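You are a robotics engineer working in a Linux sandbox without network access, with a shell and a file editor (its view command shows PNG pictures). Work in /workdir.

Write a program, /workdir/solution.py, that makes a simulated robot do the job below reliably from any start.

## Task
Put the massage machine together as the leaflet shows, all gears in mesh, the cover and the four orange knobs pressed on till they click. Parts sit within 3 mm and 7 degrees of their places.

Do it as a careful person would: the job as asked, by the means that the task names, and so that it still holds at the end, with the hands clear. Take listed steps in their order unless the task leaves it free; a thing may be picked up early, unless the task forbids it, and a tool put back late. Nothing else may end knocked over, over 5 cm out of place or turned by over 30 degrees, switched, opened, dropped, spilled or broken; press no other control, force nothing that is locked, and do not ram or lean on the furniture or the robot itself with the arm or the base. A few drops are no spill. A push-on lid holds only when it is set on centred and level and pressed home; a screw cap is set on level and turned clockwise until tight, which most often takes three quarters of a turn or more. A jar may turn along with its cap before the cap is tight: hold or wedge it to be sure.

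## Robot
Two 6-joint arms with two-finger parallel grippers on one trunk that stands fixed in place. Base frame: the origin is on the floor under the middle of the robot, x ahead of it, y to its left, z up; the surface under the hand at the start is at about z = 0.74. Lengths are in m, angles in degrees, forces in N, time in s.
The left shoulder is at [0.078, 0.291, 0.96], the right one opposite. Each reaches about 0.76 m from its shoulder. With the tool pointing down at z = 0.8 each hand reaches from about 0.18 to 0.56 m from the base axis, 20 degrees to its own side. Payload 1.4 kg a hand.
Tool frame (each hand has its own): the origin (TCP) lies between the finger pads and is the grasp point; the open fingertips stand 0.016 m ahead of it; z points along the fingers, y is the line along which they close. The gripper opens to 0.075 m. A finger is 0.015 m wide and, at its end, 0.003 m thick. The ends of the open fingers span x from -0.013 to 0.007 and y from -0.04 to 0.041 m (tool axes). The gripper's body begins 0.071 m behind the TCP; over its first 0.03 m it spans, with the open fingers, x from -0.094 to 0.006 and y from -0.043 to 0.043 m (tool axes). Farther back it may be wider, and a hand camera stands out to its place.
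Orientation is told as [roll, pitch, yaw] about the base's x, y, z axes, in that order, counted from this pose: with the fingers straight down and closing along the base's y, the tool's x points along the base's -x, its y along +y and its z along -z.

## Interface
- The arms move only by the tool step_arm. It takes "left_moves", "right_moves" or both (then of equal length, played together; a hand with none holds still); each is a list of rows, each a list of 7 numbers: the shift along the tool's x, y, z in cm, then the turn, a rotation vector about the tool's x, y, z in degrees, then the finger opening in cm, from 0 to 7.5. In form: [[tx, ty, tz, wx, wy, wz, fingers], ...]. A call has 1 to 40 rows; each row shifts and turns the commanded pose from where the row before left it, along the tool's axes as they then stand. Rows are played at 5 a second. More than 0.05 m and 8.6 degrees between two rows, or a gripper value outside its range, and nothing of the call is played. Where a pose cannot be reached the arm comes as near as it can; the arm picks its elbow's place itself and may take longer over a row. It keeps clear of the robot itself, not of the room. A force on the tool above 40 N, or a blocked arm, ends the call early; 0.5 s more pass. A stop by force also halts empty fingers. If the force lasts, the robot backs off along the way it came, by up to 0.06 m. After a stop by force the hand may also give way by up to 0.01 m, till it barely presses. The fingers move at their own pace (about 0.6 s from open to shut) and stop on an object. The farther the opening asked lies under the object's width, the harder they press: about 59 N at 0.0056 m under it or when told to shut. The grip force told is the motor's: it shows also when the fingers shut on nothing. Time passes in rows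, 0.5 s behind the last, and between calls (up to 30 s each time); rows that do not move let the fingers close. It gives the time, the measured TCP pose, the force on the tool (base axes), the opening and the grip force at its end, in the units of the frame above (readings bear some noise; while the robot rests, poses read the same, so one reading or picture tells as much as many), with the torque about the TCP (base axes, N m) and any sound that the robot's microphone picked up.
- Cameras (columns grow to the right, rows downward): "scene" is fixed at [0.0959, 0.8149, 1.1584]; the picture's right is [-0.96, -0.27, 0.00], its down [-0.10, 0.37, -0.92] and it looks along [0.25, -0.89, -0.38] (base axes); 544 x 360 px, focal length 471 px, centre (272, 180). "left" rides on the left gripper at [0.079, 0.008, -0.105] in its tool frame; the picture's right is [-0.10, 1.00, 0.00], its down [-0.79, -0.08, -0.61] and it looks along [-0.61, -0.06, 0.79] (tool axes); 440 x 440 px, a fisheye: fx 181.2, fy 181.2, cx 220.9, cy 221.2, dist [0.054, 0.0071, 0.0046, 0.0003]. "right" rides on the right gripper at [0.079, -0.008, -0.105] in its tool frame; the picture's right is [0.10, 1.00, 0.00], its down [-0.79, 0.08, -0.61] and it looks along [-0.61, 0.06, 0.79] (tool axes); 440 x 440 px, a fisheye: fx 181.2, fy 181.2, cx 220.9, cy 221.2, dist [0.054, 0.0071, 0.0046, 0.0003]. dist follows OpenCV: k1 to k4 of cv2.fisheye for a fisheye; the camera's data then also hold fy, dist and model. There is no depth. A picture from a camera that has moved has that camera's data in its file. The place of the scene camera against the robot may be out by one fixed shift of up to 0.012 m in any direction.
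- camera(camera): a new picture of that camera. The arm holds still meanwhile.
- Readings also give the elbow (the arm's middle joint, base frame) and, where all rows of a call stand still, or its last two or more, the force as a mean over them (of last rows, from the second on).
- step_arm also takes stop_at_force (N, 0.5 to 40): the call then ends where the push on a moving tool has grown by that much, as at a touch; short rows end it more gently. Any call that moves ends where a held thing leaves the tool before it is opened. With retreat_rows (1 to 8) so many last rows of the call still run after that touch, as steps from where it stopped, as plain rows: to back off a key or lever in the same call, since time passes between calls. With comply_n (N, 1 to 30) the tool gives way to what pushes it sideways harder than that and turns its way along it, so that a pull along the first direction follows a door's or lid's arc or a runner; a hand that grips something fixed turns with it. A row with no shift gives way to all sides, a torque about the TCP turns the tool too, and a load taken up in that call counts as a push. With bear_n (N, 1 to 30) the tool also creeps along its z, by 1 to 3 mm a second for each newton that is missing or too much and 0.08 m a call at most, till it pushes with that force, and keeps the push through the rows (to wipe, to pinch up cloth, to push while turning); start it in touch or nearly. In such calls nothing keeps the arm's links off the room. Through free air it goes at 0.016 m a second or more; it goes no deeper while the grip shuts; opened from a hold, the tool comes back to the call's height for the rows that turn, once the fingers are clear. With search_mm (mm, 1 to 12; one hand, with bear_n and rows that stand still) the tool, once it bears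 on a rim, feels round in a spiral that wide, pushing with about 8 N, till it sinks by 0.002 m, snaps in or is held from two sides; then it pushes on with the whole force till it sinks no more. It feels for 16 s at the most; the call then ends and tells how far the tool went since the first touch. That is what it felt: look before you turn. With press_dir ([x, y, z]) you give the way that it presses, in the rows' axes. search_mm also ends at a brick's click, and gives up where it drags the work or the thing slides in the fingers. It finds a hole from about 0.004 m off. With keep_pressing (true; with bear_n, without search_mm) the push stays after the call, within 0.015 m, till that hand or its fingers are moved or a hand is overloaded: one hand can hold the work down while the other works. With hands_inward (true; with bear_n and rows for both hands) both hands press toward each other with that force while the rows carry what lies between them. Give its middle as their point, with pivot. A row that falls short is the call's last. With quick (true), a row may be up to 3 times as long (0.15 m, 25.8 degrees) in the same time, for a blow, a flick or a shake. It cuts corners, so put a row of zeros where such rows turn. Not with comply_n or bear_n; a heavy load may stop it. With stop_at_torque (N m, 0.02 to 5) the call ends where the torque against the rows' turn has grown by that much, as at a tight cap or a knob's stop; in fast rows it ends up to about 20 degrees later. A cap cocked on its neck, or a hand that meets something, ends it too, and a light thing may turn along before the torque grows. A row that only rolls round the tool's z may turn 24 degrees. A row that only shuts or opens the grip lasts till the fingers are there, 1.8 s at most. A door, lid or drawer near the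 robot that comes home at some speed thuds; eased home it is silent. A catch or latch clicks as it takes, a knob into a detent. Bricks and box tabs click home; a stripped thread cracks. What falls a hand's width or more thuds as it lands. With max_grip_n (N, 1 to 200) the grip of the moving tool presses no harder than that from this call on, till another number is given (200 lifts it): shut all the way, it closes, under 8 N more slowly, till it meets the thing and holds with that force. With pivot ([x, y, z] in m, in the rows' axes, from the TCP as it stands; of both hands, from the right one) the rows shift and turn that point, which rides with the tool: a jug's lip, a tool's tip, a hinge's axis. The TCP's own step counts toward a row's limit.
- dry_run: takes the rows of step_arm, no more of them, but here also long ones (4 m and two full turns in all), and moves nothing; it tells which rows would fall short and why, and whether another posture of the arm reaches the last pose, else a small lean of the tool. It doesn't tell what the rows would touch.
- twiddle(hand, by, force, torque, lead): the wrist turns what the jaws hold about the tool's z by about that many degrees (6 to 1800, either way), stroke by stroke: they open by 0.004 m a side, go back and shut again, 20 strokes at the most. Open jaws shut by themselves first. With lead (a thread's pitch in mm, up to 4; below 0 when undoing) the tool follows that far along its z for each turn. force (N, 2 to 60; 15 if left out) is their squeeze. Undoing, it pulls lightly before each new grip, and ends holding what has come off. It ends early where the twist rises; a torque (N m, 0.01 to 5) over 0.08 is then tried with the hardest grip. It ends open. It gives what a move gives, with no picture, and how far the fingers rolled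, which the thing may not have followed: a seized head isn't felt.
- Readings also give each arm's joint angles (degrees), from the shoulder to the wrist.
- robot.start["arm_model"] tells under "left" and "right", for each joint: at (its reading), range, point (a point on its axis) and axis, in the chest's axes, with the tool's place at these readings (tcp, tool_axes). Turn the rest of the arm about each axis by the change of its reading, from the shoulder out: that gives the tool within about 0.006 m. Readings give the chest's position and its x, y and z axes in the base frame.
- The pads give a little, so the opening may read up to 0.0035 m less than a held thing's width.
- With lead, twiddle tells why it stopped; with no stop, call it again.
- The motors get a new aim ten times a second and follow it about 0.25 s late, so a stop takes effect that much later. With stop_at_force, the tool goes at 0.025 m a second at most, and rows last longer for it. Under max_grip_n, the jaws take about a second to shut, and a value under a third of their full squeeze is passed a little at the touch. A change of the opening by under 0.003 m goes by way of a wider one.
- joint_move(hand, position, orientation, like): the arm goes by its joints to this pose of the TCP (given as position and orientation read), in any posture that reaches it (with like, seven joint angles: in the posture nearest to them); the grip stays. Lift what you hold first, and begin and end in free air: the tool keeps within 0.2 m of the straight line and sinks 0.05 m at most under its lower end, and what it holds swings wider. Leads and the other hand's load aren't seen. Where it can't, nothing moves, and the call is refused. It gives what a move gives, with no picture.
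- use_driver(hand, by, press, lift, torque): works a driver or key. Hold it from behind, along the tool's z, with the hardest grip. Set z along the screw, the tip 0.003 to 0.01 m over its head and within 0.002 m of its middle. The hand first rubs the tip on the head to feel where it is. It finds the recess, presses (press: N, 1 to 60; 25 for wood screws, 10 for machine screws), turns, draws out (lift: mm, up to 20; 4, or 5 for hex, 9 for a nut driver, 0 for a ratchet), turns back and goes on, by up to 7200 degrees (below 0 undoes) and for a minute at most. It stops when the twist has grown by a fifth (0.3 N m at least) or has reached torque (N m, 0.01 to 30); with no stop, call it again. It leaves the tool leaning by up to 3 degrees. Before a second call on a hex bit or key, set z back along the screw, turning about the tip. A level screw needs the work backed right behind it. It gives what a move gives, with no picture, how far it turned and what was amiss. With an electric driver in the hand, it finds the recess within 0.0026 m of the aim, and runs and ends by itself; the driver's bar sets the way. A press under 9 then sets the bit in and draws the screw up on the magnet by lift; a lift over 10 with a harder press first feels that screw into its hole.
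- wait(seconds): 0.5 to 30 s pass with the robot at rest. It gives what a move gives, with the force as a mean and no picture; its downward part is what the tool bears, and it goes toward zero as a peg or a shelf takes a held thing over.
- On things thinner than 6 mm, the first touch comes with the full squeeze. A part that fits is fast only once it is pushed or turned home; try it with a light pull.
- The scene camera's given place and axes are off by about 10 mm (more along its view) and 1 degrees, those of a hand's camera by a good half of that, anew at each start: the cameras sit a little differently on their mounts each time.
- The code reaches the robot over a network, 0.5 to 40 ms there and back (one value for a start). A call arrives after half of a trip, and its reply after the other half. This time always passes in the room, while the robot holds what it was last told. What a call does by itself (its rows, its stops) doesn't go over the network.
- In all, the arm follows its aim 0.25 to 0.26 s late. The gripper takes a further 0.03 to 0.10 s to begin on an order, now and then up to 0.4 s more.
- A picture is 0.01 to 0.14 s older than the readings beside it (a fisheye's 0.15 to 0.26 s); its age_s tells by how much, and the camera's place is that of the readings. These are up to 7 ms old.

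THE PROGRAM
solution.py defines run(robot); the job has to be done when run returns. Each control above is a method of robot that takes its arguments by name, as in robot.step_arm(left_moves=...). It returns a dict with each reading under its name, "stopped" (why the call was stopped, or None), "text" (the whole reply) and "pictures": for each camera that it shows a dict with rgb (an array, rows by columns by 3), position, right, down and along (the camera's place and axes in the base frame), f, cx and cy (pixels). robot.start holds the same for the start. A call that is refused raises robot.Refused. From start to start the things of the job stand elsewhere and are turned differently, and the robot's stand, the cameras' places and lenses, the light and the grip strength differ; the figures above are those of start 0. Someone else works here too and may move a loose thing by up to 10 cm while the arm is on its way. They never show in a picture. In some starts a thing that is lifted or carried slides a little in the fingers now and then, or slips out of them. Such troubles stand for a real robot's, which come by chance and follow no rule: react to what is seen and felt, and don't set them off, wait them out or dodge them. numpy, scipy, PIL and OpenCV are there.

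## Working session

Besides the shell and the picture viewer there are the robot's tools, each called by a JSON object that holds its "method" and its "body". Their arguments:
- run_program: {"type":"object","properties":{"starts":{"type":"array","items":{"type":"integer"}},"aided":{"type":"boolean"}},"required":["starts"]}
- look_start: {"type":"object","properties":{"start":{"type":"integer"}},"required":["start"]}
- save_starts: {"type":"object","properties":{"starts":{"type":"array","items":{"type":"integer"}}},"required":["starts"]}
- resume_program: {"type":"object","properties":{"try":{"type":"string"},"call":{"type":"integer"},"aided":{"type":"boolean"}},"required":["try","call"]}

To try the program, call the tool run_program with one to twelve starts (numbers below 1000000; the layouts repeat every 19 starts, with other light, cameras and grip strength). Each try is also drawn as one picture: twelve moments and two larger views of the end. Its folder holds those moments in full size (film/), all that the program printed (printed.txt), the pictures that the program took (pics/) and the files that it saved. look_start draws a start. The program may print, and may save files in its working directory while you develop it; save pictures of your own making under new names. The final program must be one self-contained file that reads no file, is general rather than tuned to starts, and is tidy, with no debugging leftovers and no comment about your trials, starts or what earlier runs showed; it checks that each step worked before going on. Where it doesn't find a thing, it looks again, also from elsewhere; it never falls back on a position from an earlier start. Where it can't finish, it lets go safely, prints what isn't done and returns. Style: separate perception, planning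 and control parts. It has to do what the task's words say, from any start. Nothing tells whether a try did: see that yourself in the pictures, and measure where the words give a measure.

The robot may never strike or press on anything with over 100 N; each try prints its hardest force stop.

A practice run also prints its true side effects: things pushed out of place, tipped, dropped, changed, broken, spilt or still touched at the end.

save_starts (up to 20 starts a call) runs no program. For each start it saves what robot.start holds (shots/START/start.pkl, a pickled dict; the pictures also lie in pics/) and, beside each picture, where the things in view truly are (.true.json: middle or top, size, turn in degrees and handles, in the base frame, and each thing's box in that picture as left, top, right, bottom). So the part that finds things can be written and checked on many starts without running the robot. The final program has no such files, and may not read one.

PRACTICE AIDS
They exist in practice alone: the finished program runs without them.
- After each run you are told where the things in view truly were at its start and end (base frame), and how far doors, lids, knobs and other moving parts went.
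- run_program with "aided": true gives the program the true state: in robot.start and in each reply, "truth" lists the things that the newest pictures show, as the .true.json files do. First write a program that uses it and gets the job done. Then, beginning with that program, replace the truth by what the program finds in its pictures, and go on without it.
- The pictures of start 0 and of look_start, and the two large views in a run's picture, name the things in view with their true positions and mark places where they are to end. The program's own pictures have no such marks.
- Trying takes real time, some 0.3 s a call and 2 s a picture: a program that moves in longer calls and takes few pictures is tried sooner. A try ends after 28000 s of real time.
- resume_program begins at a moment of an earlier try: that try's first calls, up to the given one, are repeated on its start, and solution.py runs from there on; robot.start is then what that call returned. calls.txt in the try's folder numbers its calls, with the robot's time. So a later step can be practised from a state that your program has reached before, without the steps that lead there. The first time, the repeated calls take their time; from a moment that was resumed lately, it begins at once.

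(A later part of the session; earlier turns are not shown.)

```bash
cd /workdir; cat src/50_planning.py
```

```text
# ----------------------------------------------------------------------------
# Planning: where each part belongs, how to hold it and which way to go
# ----------------------------------------------------------------------------
POISE = 15  # the open hand takes a last look this high over its grasp


class Grip:
    """A way to hold a kind of part.

    `width` lies between the fingers, which come down wider by `spare`; `tip` is the fingertips' height
    over the part's foot, and `yaws` are the hand's turns against the part. A hand that comes down
    turned on by `skew` turns the part that far as it shuts. The hand holds the part so far `along` its
    x, at a point that lies `back` of the fingertips' axis.
    """

    def __init__(self, width, tip, yaws=range(0, 360, 15), spare=20, skew=0, back=0, along=0):
        self.width, self.tip, self.yaws, self.skew, self.back = width, tip, np.radians(yaws), skew * DEG, back
        self.wide, self.ajar, self.along = width + spare, width + 7, along
        self.cost = 10 * abs(self.skew) + back / 2

    def fits(self, opening):
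        """Whether the reading of the shut fingers, whose pads give a little, tells of this hold."""
        return abs(opening + 1 - self.width) < 3

    def tool(self, yaw, lean):
        """The tool's pose in the part's axes. Leaning fingers hold with a corner, so they reach further on."""
        slant = abs(np.sin(lean))
        tips = rot_z(yaw) @ (9 * np.sin(lean) * slant, 0, self.tip + 7.5 * slant) + (self.along, 0, 0)
        return tool_pose(tips, yaw, lean) @ shift(self.back, 0, -16)


GRIPS = {BATTERY: [Grip(22, 17, (0, 180)), Grip(52, 17, (90, 270)),
                   *[Grip(22, 17, (0, 180), 36, skew) for skew in (-35, -20, 20, 35)]],
         MOTOR: [Grip(14, 31, spare=9.5)], IDLER: [Grip(16, 10, spare=9.5)], DRIVE: [Grip(22, 13)],
         FALLEN: [Grip(32, 4, (0, 180), along=-13), Grip(32, 10, (0, 180), 10, along=-13)],
         COVER: [Grip(21, 10.5, (90, 270))], KNOB: [Grip(28.6, 5.5), Grip(28.6, 9.5, back=3)],
         DISC: [Grip(22.5, 8.5, [a + b for a in (0, 180) for b in range(-45, 46, 15)])]}
DEPTH = {BATTERY: 11.5, MOTOR: 11.5, IDLER: 12, DRIVE: 12, COVER: 7, DISC: 10, KNOB: 8}  # from first touch to home
TEETH = {MOTOR: 10, IDLER: 12, DRIVE: 24}
LEANS = np.radians([0, 10, 20, 30, 40, 50, -4, -8, -16, -24])


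class Seat:
    """A part's place in the housing as the leaflet shows it; `mate` is the seat that it meshes with or sits on."""

    def __init__(self, kind, x, y, z, yaw=0.0, mate=None):
        self.kind, self.drawn, self.mate = kind, flat(x, y, yaw * DEG, z), mate
        self.part, self.done = None, False

    def goal(self):
        """The place, adapted to how the mate truly sits."""
        if self.mate is None or self.mate.part is None:
            return self.drawn
        mate, yaw = self.mate.part.place, yaw_of(self.drawn)
        if self.kind is KNOB:
            return mate @ inv(self.mate.drawn) @ self.drawn
        if self.kind is DISC:
            return self.drawn @ pose(rot_z(wrap(yaw_of(mate) - yaw, DRIVE.period)))
        own, other = TEETH[self.kind], TEETH[self.mate.kind]
        way = np.arctan2(*(self.drawn - self.mate.drawn)[1::-1, 3])
        meshed = way + np.pi + (np.pi - other * (yaw_of(mate) - way)) / own
        return self.drawn @ pose(rot_z(wrap(meshed - yaw, 2 * np.pi / own)))


def alike(kind, place):
    """The place in all turns in which a part looks the same."""
    step = 15 * DEG if kind is KNOB else kind.period
    return [place @ pose(rot_z(k * step)) for k in range(round(2 * np.pi / step))]


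def leaflet_steps():
    """The seats in the leaflet's order; those of one step may be filled in any order."""
    motor = Seat(MOTOR, *MOTOR_RING, 6.6, 18)
    idler = Seat(IDLER, POSTS[1], 0, 27.2, 15, motor)
    idlers = [idler, Seat(IDLER, POSTS[2], 0, 27.2, 0, idler)]
    drives = [Seat(DRIVE, POSTS[0], 0, 27.2, 0, idlers[0]), Seat(DRIVE, POSTS[3], 0, 27.2, 7.5, idlers[1])]
    discs = [Seat(DISC, POSTS[0], 0, 58.2, 0, drives[0]), Seat(DISC, POSTS[3], 0, 58.2, 97.5, drives[1])]
    knobs = [Seat(KNOB, *apply(disc.drawn, (x, 0, 7.5)), mate=disc) for disc in discs for x in (-29, 29)]
    return [[Seat(BATTERY, 0, -42.75, 6.6)], [motor], idlers[:1], idlers[1:], drives, [Seat(COVER, 0, 0, 43.7)],
            discs, knobs]


def hand_points(opening):
    """Points on the gripper, its camera and the wrist, in the tool's axes."""
    edges = np.linspace(FINGER, np.roll(FINGER, -1, 0), 8, endpoint=False).reshape(-1, 3)
    thick = np.interp(edges[:, 2], (-62, -52, -29, -6, 16), (26, 23, 14.3, 7.1, 2.9))
    thick *= np.clip(1 + edges[:, 0] / 80, 0, 1)
    finger = np.vstack([edges * (1, 0, 1), np.c_[edges[:, 0], thick, edges[:, 2]]])
    points = [(finger + (0, opening / 2, 0)) * (1, s, 1) for s in (1, -1)]
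    points += [Prism(oblong(50, 45, 0, (6, 6)) - (44, 0), 0, 0).at(z) for z in (-66, -100)]
    points += [Prism(oblong(25, 85, 0, (8, 3)) - (40, 0), 0, 0).at(z) for z in (-105, -135)]
    points += [Prism(circle(45, (-44, 0), 12), 0, 0).at(z) for z in (-135, -170, -210)]
    points += [[(x, y, z) for x, z in ((88, -97), (68, -112), (106, -117), (86, -133)) for y in (-22, 0, 22)]]
    return np.vstack(points + [np.linspace((0, 0, -115), (70, 0, -105), 6)])


class Relief:
    """Heights of all that a hand must keep clear of, grown by several margins."""

    CELL, CORNER = 2.0, np.array([40, -720])
    MARGINS, COSTS = (2, 4, 8, 16), (np.inf, 3, 1, 0.3)

    def __init__(self, scene, but=None):
        heights = np.zeros((720, 450), np.float32)
        inner = oblong(106, 71, 11, (2, 2))[::-1]
        wall = np.vstack([HOUSING_BOX.outline, HOUSING_BOX.outline[:1], inner, inner[:1]])
        tops = [Prism(wall, 0, 0).at(50)] + [Prism(circle(6, (x, 0), 8), 0, 0).at(39) for x in POSTS]
        tops = [apply(scene.housing, top) for top in tops]
        for parts, frame in ((scene.loose, np.eye(4)), (scene.mounted, scene.housing)):
            tops += [apply(frame @ part.place, prism.at(prism.high))
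                     for part in parts if part is not but for prism in part.kind.solid.prisms]
        tops += [Prism(circle(62, shoulder_of(hand)[:2]), 0, 0).at(TABLE + 400) for hand in SIDE]
        for up in np.arange(0, 310, 5):
            strip = leaflet_points(scene.leaflet, np.array([-220, 220]), up + 5) - scene.leaflet[:3, 0] * 6
            tops.append(np.vstack([strip, strip[::-1] + scene.leaflet[:3, 0] * 60]))
        for top in sorted(tops, key=lambda top: top[:, 2].max()):
            corners = np.rint((top[:, :2] - self.CORNER) / self.CELL * 16).astype(np.int32)
            cv2.fillPoly(heights, [corners], float(top[:, 2].max() - TABLE), shift=4)
        heights[:, 0] = 400
        self.to_platform, self.grown = inv(scene.platform), []
        for margin in self.MARGINS:
            size = 2 * int(margin / self.CELL) + 1
            grown = cv2.dilate(heights, cv2.getStructuringElement(cv2.MORPH_ELLIPSE, (size, size)))
            self.grown.append(grown + np.where(grown > 0, margin / 2, 1))

    def crowding(self, points):
        cells = np.clip(np.rint((points[:, :2] - self.CORNER) / self.CELL).astype(int), 0, (449, 719))
        ahead, _, z = apply(self.to_platform, points).T
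        gap = np.hypot(np.maximum(ahead, 0), z - np.clip(z, *PLATFORM)).min()
        return next((cost for margin, cost, grown in zip(self.MARGINS, self.COSTS, self.grown)
                     if gap < margin or (z - TABLE < grown[cells[:, 1], cells[:, 0]]).any()), 0)


class Plan:
    """A hand's way of taking a part to a seat, or first to one of some `stops` on the table."""

    def __init__(self, cost, part, hand, grip, yaw, lean, stops=None):
        self.cost, self.part, self.hand, self.grip, self.lean, self.stops = cost, part, hand, grip, lean, stops
        self.heading = yaw_of(part.place) + yaw + grip.skew
        self.seat = self.hold = None

    def is_like(self, other):
        return (self.hand, self.grip) == (other.hand, other.grip) and abs(wrap(self.heading - other.heading)) < 20 * DEG

    def held(self):
        """The part's place in the tool's axes, with the hand's heading kept as far as the grip allows."""
        yaw = self.heading - self.grip.skew - yaw_of(self.part.place)
        return inv(self.grip.tool(min(self.grip.yaws, key=lambda allowed: abs(wrap(allowed - yaw))), self.lean))

    def grasp(self, higher=0):
        """The tool's pose for the part's latest place."""
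        return self.part.place @ flat(0, 0, self.grip.skew, higher) @ inv(self.held())


class Planner:
    def __init__(self, scene):
        self.scene, self.calibration = scene, scene.calibration

    def room(self, hand, tool):
        return joint_room(self.calibration.joints(hand, tool, 3))

    def pose_cost(self, hand, tool, points, relief, rise=35):
        """How awkward it is to come down to this pose."""
        cost = relief.crowding(apply(tool, points))
        if cost == np.inf:
            return cost
        room = self.room(hand, tool)
        if room > 3 * DEG:
            room = min(room, self.room(hand, shift(z=rise) @ tool))
        return cost + max(0, 3 - room / (7 * DEG)) if room > 3 * DEG else np.inf

    def plans(self, part, goals, lean_cost):
        """All ways of carrying a part to one of these goals in the base frame, the best first."""
        relief, plans = Relief(self.scene, part), []
        unturned = flat(*goals[0][:2, 3], 0, goals[0][2, 3])
        for grip, hand, lean in itertools.product(GRIPS[part.kind], SIDE, LEANS):
            wide, ajar = hand_points(grip.wide), hand_points(grip.ajar)

            @functools.cache
            def put_cost(step):
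                return self.pose_cost(hand, unturned @ grip.tool(step * 5 * DEG, lean), ajar, relief)

            for yaw in grip.yaws:
                cost = self.pose_cost(hand, part.place @ grip.tool(yaw + grip.skew, lean), wide, relief)
                if cost < np.inf:
                    cost += min(put_cost(round(wrap(yaw_of(goal) + yaw) / (5 * DEG))) for goal in goals)
                    cost += lean_cost * lean ** 2 + (lean < 0) + grip.cost
                    plans.append(Plan(cost, part, hand, grip, yaw, lean))
        return sorted((plan for plan in plans if plan.cost < np.inf), key=lambda plan: plan.cost)

    def can_take(self, part):
        relief, grip = Relief(self.scene, part), GRIPS[part.kind][0]
        points = hand_points(grip.wide)
        return any(self.pose_cost(hand, part.place @ grip.tool(yaw, lean), points, relief) < 3
                   for lean, hand, yaw in itertools.product(LEANS, SIDE, grip.yaws))

    def righting(self, part):
        """Ways of raising a fallen part so far over the table that it drops onto its foot."""
        relief, grip, solid = Relief(self.scene, part), GRIPS[part.kind][0], part.kind.solid
        raised = pose(rot_y(35 * DEG), (0, 0, 0.6 * solid.foot[2, 3])) @ inv(solid.foot)
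        spot = part.origin if part.astray else part.place @ shift(grip.along)
        stops = [spot @ pose(rot_z(yaw * DEG)) @ raised for yaw in range(0, 360, 30)]
        points, plans = hand_points(grip.wide), []
        for hand, yaw, lean in itertools.product(SIDE, grip.yaws, LEANS):
            cost = self.pose_cost(hand, part.place @ grip.tool(yaw, lean), points, relief)
            if cost < np.inf:
                cost += min(self.pose_cost(hand, stop @ grip.tool(yaw, lean), points, relief) for stop in stops)
                plans.append(Plan(cost, part, hand, grip, yaw, lean, stops))
        return sorted((plan for plan in plans if plan.cost < np.inf), key=lambda plan: plan.cost)

    def to_seat(self, part, seat):
        goals = alike(part.kind, self.scene.housing @ seat.goal())
        plans = self.righting(part) if part.kind is FALLEN else self.plans(part, goals, 10)
        for plan in plans:
            plan.seat = seat
        return plans

    def free_spots(self, part):
        """Places on the table, amid those where things have stood, with room round them."""
        relief = Relief(self.scene, part)
        hull = cv2.convexHull(np.float32(self.scene.footing))
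        grid = [np.array(at) for at in itertools.product(range(200, 660, 12), range(-400, 400, 12))
                if cv2.pointPolygonTest(hull, at, True) > 0.5 * part.kind.solid.radius]
        for room in (14, 4):
            ring = np.vstack([circle(r, count=40) for r in np.linspace(0, part.kind.solid.radius + room, 6)])
            spots = [at for at in grid if relief.crowding(np.c_[ring + at, np.full(len(ring), TABLE + 2)]) <= 1]
            if len(spots) > 20:
                break
        return spots

    def via_table(self, part, seat, later):
        """Ways of first setting the part down where the `later` planner can take it on to the seat."""
        ends = part.place[:3, 3], (self.scene.housing @ seat.drawn)[:3, 3]
        shoulders = [min(map(shoulder_of, SIDE), key=lambda s: np.linalg.norm(s - end))[:2] for end in ends]

        def stretch(spot):
            return max(abs(np.linalg.norm(spot - shoulder) - 420) for shoulder in shoulders)

        options, tried, place = [], [], part.place
        for spot in sorted(self.free_spots(part), key=stretch):
            if len(tried) == 6 or any(np.linalg.norm(spot - other) < 45 for other in tried):
                continue
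            tried.append(spot)
            for turn in np.arange(0, part.kind.period, 45 * DEG)[:1 if part.kind is KNOB else 4]:
                part.place = stop = flat(*spot, yaw_of(self.scene.housing @ seat.drawn) + turn)
                onward = later.to_seat(part, seat)
                part.place = place
                for plan in self.plans(part, alike(part.kind, stop), 1.5)[:5] if onward else []:
                    plan.cost, plan.seat, plan.stops = plan.cost + onward[0].cost + 2, seat, alike(part.kind, stop)
                    options.append(plan)
        return options

    def ranked(self, part, seat):
        plans = self.to_seat(part, seat)
        if not plans or plans[0].cost > 4:
            plans += self.via_table(part, seat, self)
        return sorted(plans, key=lambda plan: plan.cost)

    def best_turn(self, hand, grip, held, goals):
        """Of goals in the base frame that look alike, the index of the one best reached with a part held so."""
        relief, points = Relief(self.scene), hand_points(grip.ajar)
        for higher in (0, 4):
            tools = [shift(z=higher) @ goal @ inv(held) for goal in goals]
            costs = [self.pose_cost(hand, tool, points, relief) for tool in tools]
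            rolls = [self.calibration.joints(hand, tool)[5] if cost < np.inf else 0 for tool, cost in zip(tools, costs)]
            if min(costs) < np.inf:
                return int(np.argmin(costs + 0.3 * np.square(rolls)))
        return None

    def outline(self, plan):
        """The main poses of a plan, the low ones a little too low and too near the robot."""
        grasp, held = plan.grasp(), plan.held()
        goals = plan.stops or alike(plan.part.kind, self.scene.housing @ plan.seat.goal())
        put = goals[self.best_turn(plan.hand, plan.grip, held, goals) or 0] @ inv(held)
        poses = []
        for low in (grasp, put):
            high = self.within_reach(plan.hand, shift(z=60) @ low)
            poses += [high, shift(-7, 0, -8) @ low, high]
        return poses

    def viewpoint(self, plan):
        """A pose over the part from which the camera sees it past the platform."""
        tool = shift(z=plan.part.kind.solid.height + 22) @ plan.grasp()
        eye = apply(inv(self.scene.platform) @ tool, nominal_mount(plan.hand)[:3, 3])
        tool = self.within_reach(plan.hand, shift(x=max(0, 10 - eye[0])) @ tool)
        relief, points = Relief(self.scene), hand_points(plan.grip.wide)
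        rise = next((z for z in range(0, 80, 10) if relief.crowding(apply(shift(z=z) @ tool, points)) < 1), 0)
        return self.within_reach(plan.hand, shift(z=rise) @ tool)

    def release_opening(self, arm, grip):
        relief = Relief(self.scene)
        openings = np.linspace(grip.wide, grip.ajar, 4)
        return min(openings, key=lambda width: max(1, relief.crowding(apply(arm.tool, hand_points(width)))))

    def within_reach(self, hand, tool, radius=700):
        """The pose, drawn toward the shoulder as far as is needed."""
        away = (tool[:3, 3] - shoulder_of(hand)) * (1, 1, 0)
        distance = np.linalg.norm(away)
        for new in np.arange(min(distance, radius), 100, -5):
            drawn = pose(at=away * (new / distance - 1)) @ tool
            if self.room(hand, drawn) > 3 * DEG:
                return drawn
        return tool

    def route(self, arm, target):
        """Poses to pass on the way to a target: up, across and down."""
        points = hand_points(max(arm.opening, arm.asked_opening))
        if arm.load:
            points = np.vstack([points] + arm.load.hulls())
        relief, start, best = Relief(self.scene), arm.tool, (np.inf, None)
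        for height, radius in itertools.product((45, 75, 105, 140, 190), (700, 440, 360)):
            a, b = (shift(z=max(0, TABLE + height - apply(end, points)[:, 2].min())) @ end for end in (start, target))
            way = [self.within_reach(arm.hand, *stop) for stop in ((a,), (a, radius), (b, radius), (b,))]
            stations = [self.calibration.joints(arm.hand, tool) for tool in way]
            if min(joint_room(q) for q in stations) < 0:
                continue
            passed = np.vstack([np.linspace(p, q, 3 + int(np.abs(q - p).max() / (2.5 * DEG)))
                                for p, q in itertools.pairwise(stations)])
            crowding = relief.crowding(np.vstack([apply(self.calibration.tool(arm.hand, q), points) for q in passed]))
            if best[1] is None or crowding < best[0]:
                best = (crowding, way)
            if crowding == 0:
                break
        return (best[1] or []) + [target]
```

```bash
cd /workdir; cat src/64_hands.py src/70_job.py
```

```text
# ----------------------------------------------------------------------------
# Control: looking round, and picking up and setting down parts
# ----------------------------------------------------------------------------
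SURVEY = ((40, 50, 930, 20, 0), (-20, 170, 890, -25, 0), (60, 330, 900, -20, 15), (130, 170, 890, 15, 25),
          (110, 0, 880, 35, 20), (10, -40, 860, -30, 5))  # ahead of and beside the machine, height, yaw, lean
SCATTER = (30, 30, 15, 15, 8)  # how far a repeated survey strays from these


class Hands:
    """Both hands at work in the scene, one at a time; the other waits at its side."""

    def __init__(self, robot, scene, planner):
        self.scene, self.planner = scene, planner
        self.rig = Rig(robot, scene.calibration)
        self.arms, self.parked = self.rig.arms, set()
        self.random = np.random.default_rng(0)

    def look(self, arm, search=False):
        """Takes a picture and learns from the machine in it. Gives the picture and whether the machine was seen."""
        picture = arm.picture()
        clear = picture.without(arm.load.hulls(arm.tool)) if arm.load else picture
        seen = self.scene.track_machine(clear, arm) or (search and self.scene.search_machine(clear, arm))
        picture.pose = self.scene.calibration.camera(arm.hand, arm.q, arm.play)
        return picture, seen

    def go(self, arm, target):
        arm.move(*(self.planner.route(arm, target) if self.scene.leaflet is not None else [target]))

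    def park(self, arm):
        if arm.hand not in self.parked:
            self.go(arm, tool_pose((270, 420 * SIDE[arm.hand], 950)))
            self.parked.add(arm.hand)

    def make_way(self, arm):
        for other in self.arms.values():
            if other is not arm:
                self.park(other)

    def travel(self, arm, target):
        self.make_way(arm)
        self.parked.discard(arm.hand)
        self.go(arm, target)

    def rise(self, arm, height):
        arm.straight(self.planner.within_reach(arm.hand, shift(z=height) @ arm.tool))

    def survey(self, earlier, scatter):
        """Looks at the whole table with both hands and takes stock. Gives the views, with the earlier ones."""
        scene, views = self.scene, list(earlier)
        for arm in self.arms.values():
            views.append((self.look(arm, search=True)[0], arm.hand, arm.q, arm.play))
        for hand, arm in self.arms.items():
            arm.asked_opening = 75
            for ahead, beside, z, yaw, lean in SURVEY + self.random.uniform(-1, 1, (6, 5)) * SCATTER * scatter:
                at = scene.housing[:3, 3] + (ahead, SIDE[hand] * beside, z - TABLE)
                azimuth = np.arctan2(*(at - shoulder_of(hand))[1::-1])
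                view = tool_pose(at, azimuth + SIDE[hand] * yaw * DEG, lean * DEG)
                self.travel(arm, self.planner.within_reach(hand, view))
                views.append((self.look(arm, search=True)[0], hand, arm.q, arm.play))
        if not scene.machine_found:
            raise Lost("the housing was not found")
        for picture, *posture in views:
            picture.pose = scene.calibration.camera(*posture)
        scene.take_stock([view[0] for view in views])
        return views

    def inspect(self, plan):
        """Looks at a part from close by. Returns whether it still lies as it did when the plan was made."""
        arm, part, before = self.arms[plan.hand], plan.part, plan.part.place
        arm.asked_opening = plan.grip.wide
        self.travel(arm, self.planner.viewpoint(plan))
        picture, _ = self.look(arm)
        if self.scene.see_loose(picture, part, False):
            moved = change(before, part.place)
            turned = 0 if part.kind in (KNOB, MOTOR, IDLER) else wrap(moved[5], part.kind.period)
            return np.linalg.norm(moved[:2]) < 12 and abs(turned) < 0.15
        if not self.scene.seek_loose(picture, part):
            raise Lost(f"the {part.kind.name} is no longer in its place")
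        return False

    def pick(self, plan):
        arm, part, scene = self.arms[plan.hand], plan.part, self.scene
        if np.linalg.norm((arm.tool - plan.grasp())[:2, 3]) > 12:
            arm.straight(shift(z=(arm.tool - plan.grasp())[2, 3]) @ plan.grasp())
        arm.straight(plan.grasp(POISE))
        picture, _ = self.look(arm)
        if not (scene.see_loose(picture, part, True) or scene.hides(picture, part)):
            raise Trouble(f"the {part.kind.name} is not between the fingers")
        arm.trim(plan.grasp(POISE), 2)
        for _ in range(3):
            arm.straight(plan.grasp())
            if (arm.tool - plan.grasp())[2, 3] < 2.5:
                break
        arm.trim(plan.grasp(), 2.5)
        arm.grip(0)
        if not plan.grip.fits(arm.opening):
            raise Trouble(f"the {part.kind.name} was not gripped")
        scene.loose.remove(part)
        part.origin = part.origin if part.astray else upright(part.place)
        part.place, arm.load = inv(arm.tool) @ part.place @ pose(rot_z(plan.grip.skew)), part
        scene.see_gripped(self.look(arm)[0], arm)
        plan.hold = part.place
        self.rise(arm, 30)
        if not plan.grip.fits(arm.opening):
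            raise Slipped(f"the {part.kind.name} slipped out of the fingers")

    def let_go(self, plan):
        """Opens the hand and lifts it off the part."""
        arm, part = self.arms[plan.hand], plan.part
        arm.load, part.place = None, arm.tool @ part.place
        above = shift(z=part.kind.solid.height - plan.grip.tip + 16) @ arm.tool
        for _ in range(3):
            with contextlib.suppress(Slipped):
                arm.grip(self.planner.release_opening(arm, plan.grip))
                arm.straight(self.planner.within_reach(arm.hand, above))
                return

    def set_down(self, plan, stops):
        """Sets the held part on the table; one that has tipped too far to be levelled rights itself there."""
        arm, part = self.arms[plan.hand], plan.part
        stop = stops[self.planner.best_turn(arm.hand, plan.grip, plan.hold, stops) or 0]

        def gap(tool):
            return apply(tool @ part.place, part.kind.solid.base)[:, 2].min() - TABLE

        def low_over(height):
            holds = [between(part.place, plan.hold, share) for share in (0, 0.5, 1)]
            tool = max((stop @ inv(hold) for hold in holds), key=lambda t: min(self.planner.room(arm.hand, t), DEG))
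            return shift(z=height - gap(tool)) @ tool

        self.travel(arm, low_over(30))
        self.scene.see_held(self.look(arm)[0], arm)
        arm.straight(low_over(5))
        arm.bear(3 if tilt_of(arm.tool @ part.place) < 4 * DEG else 8)
        if stops is plan.stops and part.kind is not FALLEN and gap(arm.tool) > 5:
            raise Lost(f"something lies where the {part.kind.name} was to be set down")
        self.let_go(plan)
        if part.kind is FALLEN and tilt_of(part.place) > 45 * DEG:
            part.kind, part.place = MOTOR, part.place @ FALLEN.solid.foot
        part.place = upright(part.place)
        self.scene.loose.append(part)

    def give_up(self, plan):
        """Puts a part that is still held back where it was, and lifts the hand."""
        arm = self.arms[plan.hand]
        if arm.load and plan.grip.fits(arm.opening):
            self.rise(arm, 30)
            self.set_down(plan, alike(plan.part.kind, plan.part.origin))
        else:
            arm.load, self.scene.dropped, self.scene.drop_site = None, plan.part, arm.tool[:2, 3]
            arm.grip(plan.grip.wide)
            self.rise(arm, 45)
# ----------------------------------------------------------------------------
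# The job: look round, then fetch, put in and check one part after the other
# ----------------------------------------------------------------------------
SETBACKS = 8  # so many may happen in one step of the leaflet


class Job:
    def __init__(self, robot):
        self.scene = Scene()
        self.planner = Planner(self.scene)
        self.hands = Hands(robot, self.scene, self.planner)
        self.steps = leaflet_steps()
        self.plan, self.failed = None, []

    def find_all(self):
        """Looks round, and again from elsewhere while a part is missing."""
        views = []
        for scatter in (bool(self.scene.footing), 1, 1):
            views = self.hands.survey(views, scatter)
            if not any(map(self.scene.missing, KINDS)):
                break

    def choose(self, plans, kind):
        """The best of the plans that the robot finds clear of its own body."""
        def cost(plan):
            return plan.cost + 0.3 * (plan.hand in self.hands.parked) + sum(map(plan.is_like, self.failed))

        for plan in sorted(plans, key=cost):
            arm = self.hands.arms[plan.hand]
            self.hands.make_way(arm)
            if arm.can_pass(self.planner.outline(plan)):
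                return plan
        raise Lost(f"no {kind.name} was found within reach")

    def fetch(self, kind, make_plans):
        """Takes a part to its seat, or to a stop on its way there."""
        for _ in range(4):
            plan = self.choose(make_plans(), kind)
            if self.hands.inspect(plan):
                break
        else:
            raise Trouble(f"the {kind.name} does not keep its place")
        self.plan = plan
        self.hands.pick(plan)
        if plan.stops:
            self.hands.set_down(plan, plan.stops)
        else:
            Insertion(self.hands, plan).run()
        self.plan = None

    def plans_for(self, seat):
        """Ways of filling a seat. A part that has gone astray comes first, as it may lie in the way."""
        parts = [part for part in self.scene.loose if part.kind.name == seat.kind.name]
        return [plan for part in [part for part in parts if part.astray] or parts
                for plan in self.planner.ranked(part, seat)[:40]]

    def fill(self, seat):
        """Brings a part to the seat, by way of some stops on the table if it needs them."""
        for _ in range(5):
            if seat.part is None:
                self.fetch(seat.kind, functools.partial(self.plans_for, seat))
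        if seat.part is None:
            raise Trouble(f"the {seat.kind.name} gets no nearer to its seat")

    def clear_the_way(self):
        """Moves those discs and knobs to freer spots that the finished machine would put out of reach."""
        for index in (-2, -1):
            seat = self.steps[index][0]
            ahead = [other for step in self.steps[:len(self.steps) + index + 1] for other in step
                     if other is not seat and other.part is None]
            later = Planner(self.scene.foreseen(ahead, seat.kind))
            for part in [part for part in self.scene.loose if part.kind is seat.kind]:
                ways = functools.partial(self.planner.via_table, part, seat, later)
                if not later.can_take(part) and ways():
                    self.fetch(seat.kind, ways)

    def free_hand(self):
        """Gives up the plan that a setback has interrupted."""
        if self.plan is not None:
            self.hands.give_up(self.plan)
            self.failed.append(self.plan)
            self.plan = None

    def do_step(self, seats):
        """Fills the seats of one step of the leaflet, and starts anew after a setback."""
        lost = not self.scene.machine_found
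        for setback in itertools.count():
            try:
                self.free_hand()
                if lost:
                    self.find_all()
                    lost = False
                if seats[0].kind in (DRIVE, COVER) and setback < 5:
                    self.clear_the_way()
                for seat in np.roll(seats, -setback):
                    self.fill(seat)
                break
            except Trouble as trouble:
                if setback == SETBACKS:
                    raise
                print(f"Trying again, because {trouble}.")
                lost = lost or isinstance(trouble, Lost) or setback % 3 == 2
        if not all(seat.done for seat in seats):
            raise Trouble(f"a {seats[0].kind.name} cannot be pressed home")

    def withdraw(self):
        """Lets go of what is still held, and takes both hands away."""
        for action in (self.free_hand, *[functools.partial(self.hands.park, arm) for arm in self.hands.arms.values()]):
            try:
                action()
            except Trouble as trouble:
                print(f"Could not withdraw fully, because {trouble}.")

    def left_to_do(self):
        return [seat.kind.name for seats in self.steps for seat in seats if not seat.done]


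def run(robot):
    job = Job(robot)
    try:
        for seats in job.steps:
            job.do_step(seats)
    except Trouble as trouble:
        print(f"Stopped, because {trouble}. Not in place: {', '.join(job.left_to_do())}.")
    finally:
        job.withdraw()
```

```bash
cd /workdir; cat src/60_control.py src/67_insertion.py
```

```text
# ----------------------------------------------------------------------------
# Control: moving the soft arms to true poses
# ----------------------------------------------------------------------------
LAGS = np.radians([[0.22, 1.1, 0.4, 0.55, 0.45, 0.38],  # how far each joint stops short, turning back ...
                   [0.22, 0.75, 0.35, 0.55, 0.45, 0.38]])  # ... and turning on
CREEP_LAGS = np.radians([0, 1.0, 0.55, -0.55, 0, 0])  # the same while the hand sinks slowly
KICKED = (0, 3, 4, 5)  # the joints that answer well to a short kick
KICK_DEAD = np.radians([0.45, 0, 0, 0.3, 0.55, 0.25])  # a kick moves a joint only beyond this ...
KICK_GAIN = np.array([0.37, 1, 1, 0.42, 0.5, 0.45])  # ... and then by this share
KICK_SCATTER = 0.08 * DEG
STRETCHED = -25 * DEG  # beyond this angle of the elbow the arm takes longer to come to rest


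class Trouble(Exception):
    """A step did not go as planned."""


class Lost(Trouble):
    """A thing is not where it was."""


class Slipped(Lost):
    """A held thing has left the fingers."""


def best_turns(error, slope):
    """The turns of up to three kicked joints that leave the least error, counting their own scatter."""
    least, best = error @ error, np.zeros(6)
    for joints in itertools.chain(*[itertools.combinations(KICKED, count) for count in (1, 2, 3)]):
        used = np.isin(range(6), joints)
        turns = -np.linalg.lstsq(slope * used, error, rcond=None)[0] * used
        scatter = slope * used * (KICK_SCATTER + 0.2 * np.abs(turns))
        left = np.sum((error + slope @ turns) ** 2) + np.sum(scatter ** 2)
        if left < least:
            least, best = left, turns
    return best


class Arm:
    def __init__(self, rig, hand):
        self.rig, self.hand, self.calibration = rig, hand, rig.calibration
        self.aim = self.reading()
        self.q, self.play = inverse(hand, self.aim), np.zeros(6)
        self.asked_opening, self.load, self.lags = 75.0, None, LAGS.copy()
        first = Picture(rig.reply["pictures"][hand])
        self.calibration.mounts[hand] = find_mount(first, hand, self.opening)[0]
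        first.hide([apply(inv(self.calibration.mount(hand)), o) for o in gripper_outlines(self.opening)])
        self.gains, self.told_mounts = first.table_gains(), []

    def _value(self, name):
        return self.rig.reply[f"{self.hand}_{name}"]

    def reading(self):
        turn = Rotation.from_euler("xyz", self._value("orientation"), degrees=True).as_matrix()
        return pose(turn @ DOWN, np.array(self._value("position")) * 1000)

    @property
    def opening(self):
        return self._value("grip_width") * 1000

    @property
    def tool(self):
        return self.calibration.tool(self.hand, self.q, self.play)

    @property
    def aimed(self):
        return inverse(self.hand, self.aim)

    def update(self, reading):
        q = inverse(self.hand, reading)
        if q is None:
            return
        way = np.linalg.norm(change(forward(self.hand, self.q), reading) * (1, 1, 1, 150, 150, 150))
        if way > 0.6:
            self.calibration.travelled(self.hand, way)
            self.play = np.clip(self.play + (q - self.q) / SLACK, -1, 1)
        self.q = q

    def picture(self):
        picture = Picture(self.rig.call("camera", camera=self.hand)["pictures"][self.hand], self.gains)
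        self.told_mounts.append(change(nominal_mount(self.hand), inv(self.reading()) @ picture.told))
        self.update(picture.told @ inv(nominal_mount(self.hand) @ nudge(np.mean(self.told_mounts, 0))))
        picture.pose = self.calibration.camera(self.hand, self.q, self.play)
        picture.hide([apply(inv(self.calibration.mount(self.hand)), o) for o in gripper_outlines(self.opening)])
        return picture

    def joints(self, tool):
        q = self.calibration.joints(self.hand, tool)
        if joint_room(q) < 0:
            raise Trouble(f"the {self.hand} hand cannot reach there")
        return q

    def rows(self, path):
        tools = [self.aim] + [forward(self.hand, q) for q in path]
        steps = [change(a, b) for a, b in itertools.pairwise(tools)]
        return [[*(s[:3] / 10).tolist(), *np.degrees(s[3:]).tolist(), self.asked_opening / 10] for s in steps]

    def step(self, path, **options):
        """Plays joint poses, one a row, and gives the reply."""
        reply = self.rig.call("step_arm", **{f"{self.hand}_moves": self.rows(path)}, **options)
        self.aim = forward(self.hand, path[-1])
        if reply["stopped"] or "out of reach" in reply["text"] or "bear_n" in options:
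            self.anchor()
        if "left the tool" in (reply["stopped"] or ""):
            raise Slipped(f"a part slipped out of the {self.hand} hand")
        return reply

    def run(self, path, **options):
        for first in range(0, len(path), 40):
            reply = self.step(path[first:first + 40], **options)
            if reply["stopped"] or "out of reach" in reply["text"]:
                raise Trouble(f"the {self.hand} hand was stopped: {reply['stopped'] or 'out of reach'}")

    def anchor(self):
        """Sets the command to where the arm stands."""
        self.aim = self.reading()
        self.rig.call("joint_move", hand=self.hand, position=self._value("position"),
                      orientation=self._value("orientation"), like=self._value("joint angles"))

    def spaced(self, stations, step):
        """Rows along straight lines in joint space, easing out slowly enough for the soft arm not to swing."""
        stations = [self.aimed] + list(stations)
        dense = np.vstack([np.linspace(a, b, 8, endpoint=False) for a, b in itertools.pairwise(stations)]
                          + [stations[-1]])
        tools = [forward(self.hand, q) for q in dense]
        moves = np.array([change(a, b) for a, b in itertools.pairwise(tools)])
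        needs = (np.linalg.norm(moves[:, :3], axis=1) / step, np.linalg.norm(moves[:, 3:], axis=1) / (7.5 * DEG),
                 np.abs(np.diff(dense, axis=0))[:, :3].max(1) / (5 * DEG))
        rows = np.r_[0, np.cumsum(np.max(needs, 0) + 1e-9)]
        for count in itertools.count(1):
            pace = np.minimum(np.minimum(0.5 * np.arange(1, count + 1), 0.25 * np.arange(count, 0, -1)), 1)
            if pace.sum() >= rows[-1]:
                marks = np.cumsum(pace) / pace.sum() * rows[-1]
                return list(np.stack([np.interp(marks, rows, column) for column in dense.T], 1))

    def move(self, *tools, step=40.0):
        """Goes through these poses, aiming beyond each by the joints' lag, and learns that lag anew."""
        stations, last, play, joints = [], self.q, self.play, np.arange(6)
        for tool in tools:
            q = self.joints(tool)
            play = np.clip(play + (q + SLACK * play - last) / (0.5 * SLACK), -1, 1)
            leg, last = q + SLACK * play - last, q + SLACK * play
            stations.append(last + np.tanh(leg / (0.2 * DEG)) * self.lags[(leg > 0) * 1, joints])
        path, before = self.spaced(stations, step), self.q
        self.run(path + path[-1:] * (3 if last[2] < STRETCHED else 1))
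        swung = ((self.q - before) * np.sign(leg) > 0.6 * DEG) & (np.abs(leg) > 0.2 * DEG)
        used = (leg[swung] > 0) * 1, joints[swung]
        lags = np.clip((self.aimed - self.q) * np.sign(leg), 0, 2 * LAGS[0])[swung]
        self.lags[used] += 0.6 * (lags - self.lags[used])

    def straight(self, tool, step=20.0):
        start = self.tool
        count = 1 + int(np.linalg.norm(change(start, tool)[:3]) / 15)
        self.move(*[between(start, tool, (k + 1) / count) for k in range(count)], step=step)

    def trim(self, tool, tolerance, rounds=3):
        """Kicks the joints that help most, till the fingertips or the load's foot lie within the tolerance."""
        level = pose(at=(tool @ (self.load.place if self.load else shift(z=16)))[:3, 3])

        def miss(q):
            there = self.calibration.tool(self.hand, q, self.play) @ inv(tool) @ level
            return change(level, there) * (1, 1, 0, 20, 20, 30)

        for _ in range(rounds):
            error = miss(self.q)
            wanted = best_turns(error, np.array([miss(self.q + 1e-4 * axis) - error for axis in np.eye(6)]).T / 1e-4)
            if error @ error < tolerance ** 2 or not wanted.any():
                return
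            way = np.sign(wanted)
            wanted = np.clip(wanted + SLACK * (way - self.play) * np.abs(way), -1.2 * DEG, 1.2 * DEG)
            rest = np.where(way == 0, self.aimed, self.q + wanted)
            kick = np.where(way == 0, rest, self.q + wanted / KICK_GAIN + way * KICK_DEAD)
            self.run([kick, rest, np.where(np.arange(6) == 3, wanted + self.aimed, rest)])

    def grip(self, opening, **options):
        self.asked_opening = float(np.clip(opening, 0, 75))
        self.run([self.aimed] * 2, **options)

    def bear(self, force, rows=8, shifts=()):
        """Presses straight down with a force, meanwhile shifting the tool's pose in the base frame."""
        start = self.calibration.tool(self.hand, self.q)
        down = change(forward(self.hand, self.q), forward(self.hand, self.joints(shift(z=-5) @ start)))[:3]
        path = [self.joints(move @ start) + CREEP_LAGS for move in shifts] or [self.q + CREEP_LAGS]
        self.step(path + path[-1:] * (rows - len(path)), bear_n=force, press_dir=unit(down).tolist())

    def can_pass(self, tools):
        """Asks the robot whether the arm gets through these poses without meeting itself."""
        stations = [self.aimed] + [self.calibration.joints(self.hand, tool) for tool in tools]
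        if min(joint_room(q) for q in stations) < 0:
            return False
        path = [q for a, b in itertools.pairwise(stations) for q in np.linspace(a, b, 4)[1:]]
        reply = self.rig.call("dry_run", **{f"{self.hand}_moves": self.rows(path)})
        return "would fall short" not in reply["text"]


class Rig:
    """The robot with its latest readings."""

    def __init__(self, robot, calibration):
        self.robot, self.reply, self.calibration = robot, robot.start, calibration
        self.clicks = 0
        self.arms = {hand: Arm(self, hand) for hand in SIDE}

    def call(self, name, **arguments):
        try:
            reply = getattr(self.robot, name)(**arguments)
        except self.robot.Refused as refusal:
            raise Trouble(f"{name} was refused: {refusal}") from refusal
        self.clicks += any(sound in str(reply.get("heard")) for sound in ("snap", "click"))
        if "left_position" in reply:
            self.reply = reply
            for arm in self.arms.values():
                arm.update(arm.reading())
        return reply
# ----------------------------------------------------------------------------
# Control: putting a held part into its seat
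# ----------------------------------------------------------------------------
LOOKOUTS = ((0, 0, 0), (55, 0, 35), (30, 90, 45), (30, -90, 45), (0, 0, 70))  # ahead of and beside a seat, higher
TRIES = (0, 0, 2, -2, 3.5, -3.5)  # offsets along the line of sight, where a picture tells least


class Insertion:
    def __init__(self, hands, plan):
        self.hands, self.scene, self.planner = hands, hands.scene, hands.planner
        self.plan, self.part, self.kind = plan, plan.part, plan.part.kind
        self.arm, self.clicks = hands.arms[plan.hand], hands.rig.clicks
        self.turn = 0  # which of the turns that look alike the part goes in with
        self.leeway = 1.3 if self.kind is KNOB else 2.2  # a part that is felt to stand higher may have missed its seat

    @property
    def goal(self):
        return alike(self.kind, self.plan.seat.goal())[self.turn]

    @property
    def clicked(self):
        return self.hands.rig.clicks > self.clicks

    def held(self):
        """The held part's place in the housing."""
        return inv(self.scene.housing) @ self.arm.tool @ self.part.place

    def offset(self):
        return (self.held() - self.goal)[:3, 3]

    def tool_over(self, height, aside=(0, 0)):
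        return self.scene.housing @ shift(*aside, height) @ self.goal @ inv(self.part.place)

    def look(self, search=False):
        """Looks at the machine and at the held part. Returns whether each was seen."""
        picture, seen = self.hands.look(self.arm, search)
        held = self.scene.see_held(picture, self.arm)
        if self.kind is KNOB and seen:
            self.scene.see_disc_turn(picture.without(self.part.hulls(self.arm.tool)), self.plan.seat.mate.part)
        return seen, held

    def hover(self, ahead=0, beside=0, higher=0):
        """Brings the held part over its seat, or near it."""
        goals = [self.scene.housing @ goal for goal in alike(self.kind, self.plan.seat.goal())]
        self.turn = self.planner.best_turn(self.arm.hand, self.plan.grip, self.part.place, goals)
        if self.turn is None:
            raise Trouble(f"the {self.kind.name} cannot be put in as it is held")
        tool = self.tool_over(max(self.scene.machine_height() + 10 - self.goal[2, 3], DEPTH[self.kind] + 20))
        tool = pose(at=rot_z(yaw_of(tool)) @ (-ahead, beside, higher)) @ tool
        self.hands.travel(self.arm, self.planner.within_reach(self.arm.hand, tool))

    def carry(self):
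        """Brings the held part over its seat, with a look at the machine on the way."""
        for lookout in LOOKOUTS[self.kind is COVER:]:
            self.hover(*lookout)
            if self.look(search=True)[0]:
                if np.linalg.norm(self.offset()[:2]) > 10:
                    self.hover()
                return
        raise Lost("the machine was not seen")

    def line_up(self, height, aside=(0, 0)):
        """Brings the held part level and straight over its goal."""
        for _ in range(3):
            self.arm.straight(self.tool_over(height, aside))
            if not self.look()[1] and self.kind is COVER:
                raise Trouble("the cover is not seen in the fingers")
            miss = change(shift(*aside, height) @ self.goal, self.held())
            if np.linalg.norm(miss[:2]) < 7 and np.linalg.norm(miss[3:]) < (3 if self.kind is COVER else 7) * DEG:
                self.arm.trim(self.tool_over(height, aside), 0.7)
                return
        raise Trouble(f"the {self.kind.name} does not come over its seat")

    def wiggle(self, force):
        """Presses while the held part is led round a small circle and turned to and fro."""
        foot = pose(at=(self.arm.tool @ self.part.place)[:3, 3])
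        radius, turn = (2.5 if self.kind is KNOB else 4), {IDLER: 6, DRIVE: 4, DISC: 5}.get(self.kind, 1.5) * DEG
        moves = [flat(radius * np.cos(a), radius * np.sin(a), turn * np.sin(a / 2), 0)
                 for a in np.linspace(0, 4 * np.pi, 15)]
        self.arm.bear(force, 20, [foot @ move @ inv(foot) for move in moves + [np.eye(4)]])

    def seen_in_seat(self):
        """The part's place against its goal in a new picture, or None."""
        place = self.scene.see_in_seat(self.hands.look(self.arm)[0], self.kind, self.goal)
        return None if place is None else inv(self.goal) @ place

    def is_down(self):
        """Whether the held part has gone all the way down, by what is felt and seen."""
        seen, felt = self.seen_in_seat(), self.offset()[2]
        if seen is None:
            return felt < self.leeway
        return seen[2, 3] < 4 and felt < (self.leeway if self.kind is KNOB else 6)

    def lower(self):
        """Lowers the held part into its seat."""
        depth, drift = DEPTH[self.kind], np.zeros(2)
        if self.kind is COVER:
            self.line_up(31)
        for attempt, distance in enumerate(TRIES):
            if attempt or self.offset()[2] > depth + 26:
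                self.arm.straight(self.tool_over(depth + 18))
            if attempt and self.kind is KNOB:
                self.look()
            aside = distance * unit((inv(self.scene.housing) @ self.arm.tool)[:2, 0])
            self.line_up(depth + 5, aside + drift)
            self.arm.bear(6)
            touch = self.offset()
            if touch[2] > self.leeway and not self.clicked:
                self.wiggle(6)
            for force in (14, 28):
                if self.kind is COVER and not self.clicked and self.offset()[2] < depth - 2:
                    self.arm.bear(force, 12)
            if self.clicked or (self.kind is not COVER and self.is_down()):
                return
            drift = np.clip(drift - 0.6 * (touch[:2] - aside), -2.5, 2.5)
            self.hands.rise(self.arm, depth + 4 - self.offset()[2])
        raise Trouble(f"the {self.kind.name} does not go in")

    def press(self, force):
        """Presses on the released part with the shut fingertips, so that it can follow its seat."""
        arm = self.arm
        arm.grip(0)
        top = apply(self.scene.housing @ self.goal, (0, 0, self.kind.solid.height + (5 if self.kind is KNOB else 14)))
        tip = (np.clip(-40 * arm.tool[2, 0], -4, 4), 0, 16)
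        over = pose(arm.tool[:3, :3], top - arm.tool[:3, :3] @ tip)
        arm.straight(over)
        arm.trim(over, 1.5)
        arm.bear(force, 12)
        self.hands.rise(arm, 20)

    def is_home(self):
        """Whether the released part has clicked or, if it has no catch, has stayed down. Notes how it is turned."""
        if self.kind in (COVER, KNOB):
            return self.clicked
        seen = self.seen_in_seat()
        if seen is not None:
            self.part.place = self.goal @ pose(rot_z(yaw_of(seen)))
        return seen is None or seen[2, 3] < 4.5

    def release(self):
        """Lets go of the part in its seat, and presses it home if it needs that."""
        seat = self.plan.seat
        self.part.place, seat.part = self.goal, self.part
        self.scene.mounted.append(self.part)
        seat.done = self.is_home()
        for force in (10, 18, 28):
            if not seat.done:
                with contextlib.suppress(Trouble):
                    self.press(force)
                seat.done = self.is_home()
        if not seat.done and self.seen_in_seat() is None:
            self.scene.mounted.remove(self.part)
            seat.part = None
            raise Lost(f"the {self.kind.name} has left its seat")

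    def run(self):
        self.carry()
        try:
            self.lower()
            self.hands.let_go(self.plan)
        except Slipped:
            self.hands.let_go(self.plan)
            if self.seen_in_seat() is None:
                raise
        self.release()
```

```bash
cd /workdir; cat tmp/ed.py; cat tmp/q7.py; echo ------; cat tmp/q8.py; echo ------; cat dev/stray3.py; echo -----; cat dev/drop.py dev/x22.py; grep -n "best_turn(" src/*.py dev/harness.py dev/plansim.py
```

```text
def sub(f,a,b,n=1):
    f='/workdir/src/'+f if not f.startswith(('/','dev')) else f
    s=open(f).read(); assert s.count(a)>=1,(f,a); open(f,'w').write(s.replace(a,b) if n==0 else s.replace(a,b,n))
def between(f,a,b,new):
    "replaces from the start of a up to (not including) b"
    f='/workdir/src/'+f if not f.startswith(('/','dev')) else f
    s=open(f).read(); i=s.index(a); j=s.index(b,i+1) if b else len(s); open(f,'w').write(s[:i]+new+s[j:])
import sys;sys.path.insert(0,'/workdir/dev')
from stock import *
def scene_at(run,s,pred):
    L,N=loadrun(run,s);n=[n for n in N if pred(n)][0]
    sc,P=survey(run,s,0)
    h=n['housing'];sc.calibration.state[72:]=h[0,3],h[1,3],yaw_of(h)
    sc.mounted=[Part(KN[k],pl) for k,pl in n['mounted']];sc.loose=[Part(KN[k],pl) for k,pl in n['loose']]
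    for k,pl in N[14]['loose']: sc.footing+=list(np.vstack(Part(KN[k],pl).hulls())[:,:2])
    return sc,N
if __name__=='__main__':
  for s in (7,10):
    sc,N=scene_at(32,s,lambda n:any(k=='cover' and tilt_of(pl)>.1 for k,pl in n['loose']))
    pickle.dump(sc,open(f'/workdir/tmp/sc{s}.pkl','wb')) if 0 else None
    part=[p for p in sc.loose if p.kind is COVER][0];pl=Planner(sc);rel=Relief(sc,part);g=GRIPS[COVER][0]
    print(s,part.place)
    for hand,yaw in itertools.product(SIDE,g.yaws):
        print(hand,round(yaw/DEG),' '.join('%d:%.1f/%.0f[%s]'%(l/DEG,rel.crowding(apply(part.place@g.tool(yaw,l),hand_points(g.wide))),pl.room(hand,part.place@g.tool(yaw,l))/DEG,','.join('%.0f'%pl.pose_cost(hand,sc.housing@flat(0,0,t,43.7)@g.tool(yaw,l),hand_points(g.ajar),rel) for t in (0,np.pi))) for l in LEANS))
    print(len(pl.free_spots(part)))
------
import sys;sys.path.insert(0,'/workdir/tmp')
from q7 import *
for s in (7,10):
    sc,N=scene_at(32,s,lambda n:any(k=='cover' and tilt_of(pl)>.1 for k,pl in n['loose']))
    part=[p for p in sc.loose if p.kind is COVER][0];pl=Planner(sc)
    seat=leaflet_steps()[5][0]
    R=pl.ranked(part,seat)
    print(s,[(p.hand,round(p.lean/DEG),round(p.cost,1),bool(p.stops)) for p in R])
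    for p in R[:3]: print([round(pl.room(p.hand,t)/DEG) for t in pl.outline(p)])
------
import sys;sys.path.insert(0,'/workdir/dev')
from stray_try import load,ALL,Pool,time
from stray_cases import *
import lib
def one(c):
    t0=time.process_time()
    sc,P,at,_=load(c);name=c[1][1]
    sc.dropped,sc.drop_site=Part(KN[name],flat(0,0)),at[:2]
    seen=[];old=Kind.agreement
    def ag(k,pics,pl):
        r=old(k,pics,pl)
        if len(pics)==8: seen.append('%.2f'%r)
        return r
    Kind.agreement=ag
    sc.seek_dropped(P);Kind.agreement=old
    return f'{c[1]} t{time.process_time()-t0:.0f} '+' '.join(seen)+' => '+' | '.join('%s%s %s t%.0f y%.0f'%('F'*(p.kind is FALLEN),'astray' if p.astray else 'table',apply(inv(sc.housing)@p.place,(0,0,p.kind.solid.height/2)).round().astype(int),tilt_of(p.place)/DEG,yaw_of(p.place)/DEG) for p in sc.loose)
if __name__=='__main__':
  sel=[c for c in ALL if len(sys.argv)<2 or c[1][1] in sys.argv[1:]]
  with Pool(2) as p:
    for r in p.imap(one,sel): print(r,flush=True)
-----
# drops the parts named in DROPS over the machine on purpose
DROPS=[]
_carry=Insertion.carry
def carry(self):
    h=self.hands
    if DROPS and DROPS[0] is self.kind:
        DROPS.pop(0);arm=self.arm
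        rng=np.random.default_rng(int(abs(arm.tool[0,3])*1e3))
        self.hover()
        here=arm.tool;span={COVER:(110,90),DISC:(95,65)}.get(self.kind,(90,58))
        for _ in range(200):
            at=apply(self.scene.housing,(*(rng.uniform(-1,1,2)*span),0))
            t=pose(at=(at-(here@self.part.place)[:3,3])*(1,1,0)+(0,0,rng.uniform(0,10)))@here
            t[:3,:3]=rot_z(rng.uniform(-.5,.5))@t[:3,:3]
            if h.planner.room(arm.hand,t)>4*DEG and Relief(self.scene).crowding(apply(t,hand_points(60)))<1 and arm.can_pass([t]): break
        arm.move(t)
        print('DROP',self.kind.name,'at',apply(inv(self.scene.housing),(arm.tool@self.part.place)[:3,3]))
        with contextlib.suppress(Trouble): arm.grip(self.plan.grip.wide)
        arm.load=None
        raise Slipped('test drop')
    _carry(self)
Insertion.carry=carry
def which(robot):
    return int(os.getcwd().split('start')[-1])
def which(robot):
    return int(os.getcwd().split('start')[-1])
def _run(robot):
    s=which(robot);job=Job(robot);bat,mot,i1,i2,dri,cov,dis,kno=job.steps
    steps,drops=[([dri,cov,dis,kno[:1]],[COVER,DISC,DISC,KNOB]),([dri,cov,dis],[COVER,COVER,DISC,DISC]),([bat,mot,i1,i2,dri],[MOTOR,IDLER,DRIVE])][s%3]
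    DROPS.extend(drops)
    try:
        for seats in steps: job.do_step(seats)
        print('ALL DONE')
    except Trouble as t: print('Stopped',t);builtins.print('Stopped',t)
    job.withdraw()
src/50_planning.py:259:    def best_turn(self, hand, grip, held, goals):
src/50_planning.py:274:        put = goals[self.best_turn(plan.hand, plan.grip, held, goals) or 0] @ inv(held)
src/64_hands.py:121:        stop = stops[self.planner.best_turn(arm.hand, plan.grip, plan.hold, stops) or 0]
src/67_insertion.py:45:        self.turn = self.planner.best_turn(self.arm.hand, self.plan.grip, self.part.place, goals)
dev/plansim.py:29:            p.part.place=p.stops[s.planner.best_turn(p.hand,p.grip,p.held(),p.stops) or 0]
```

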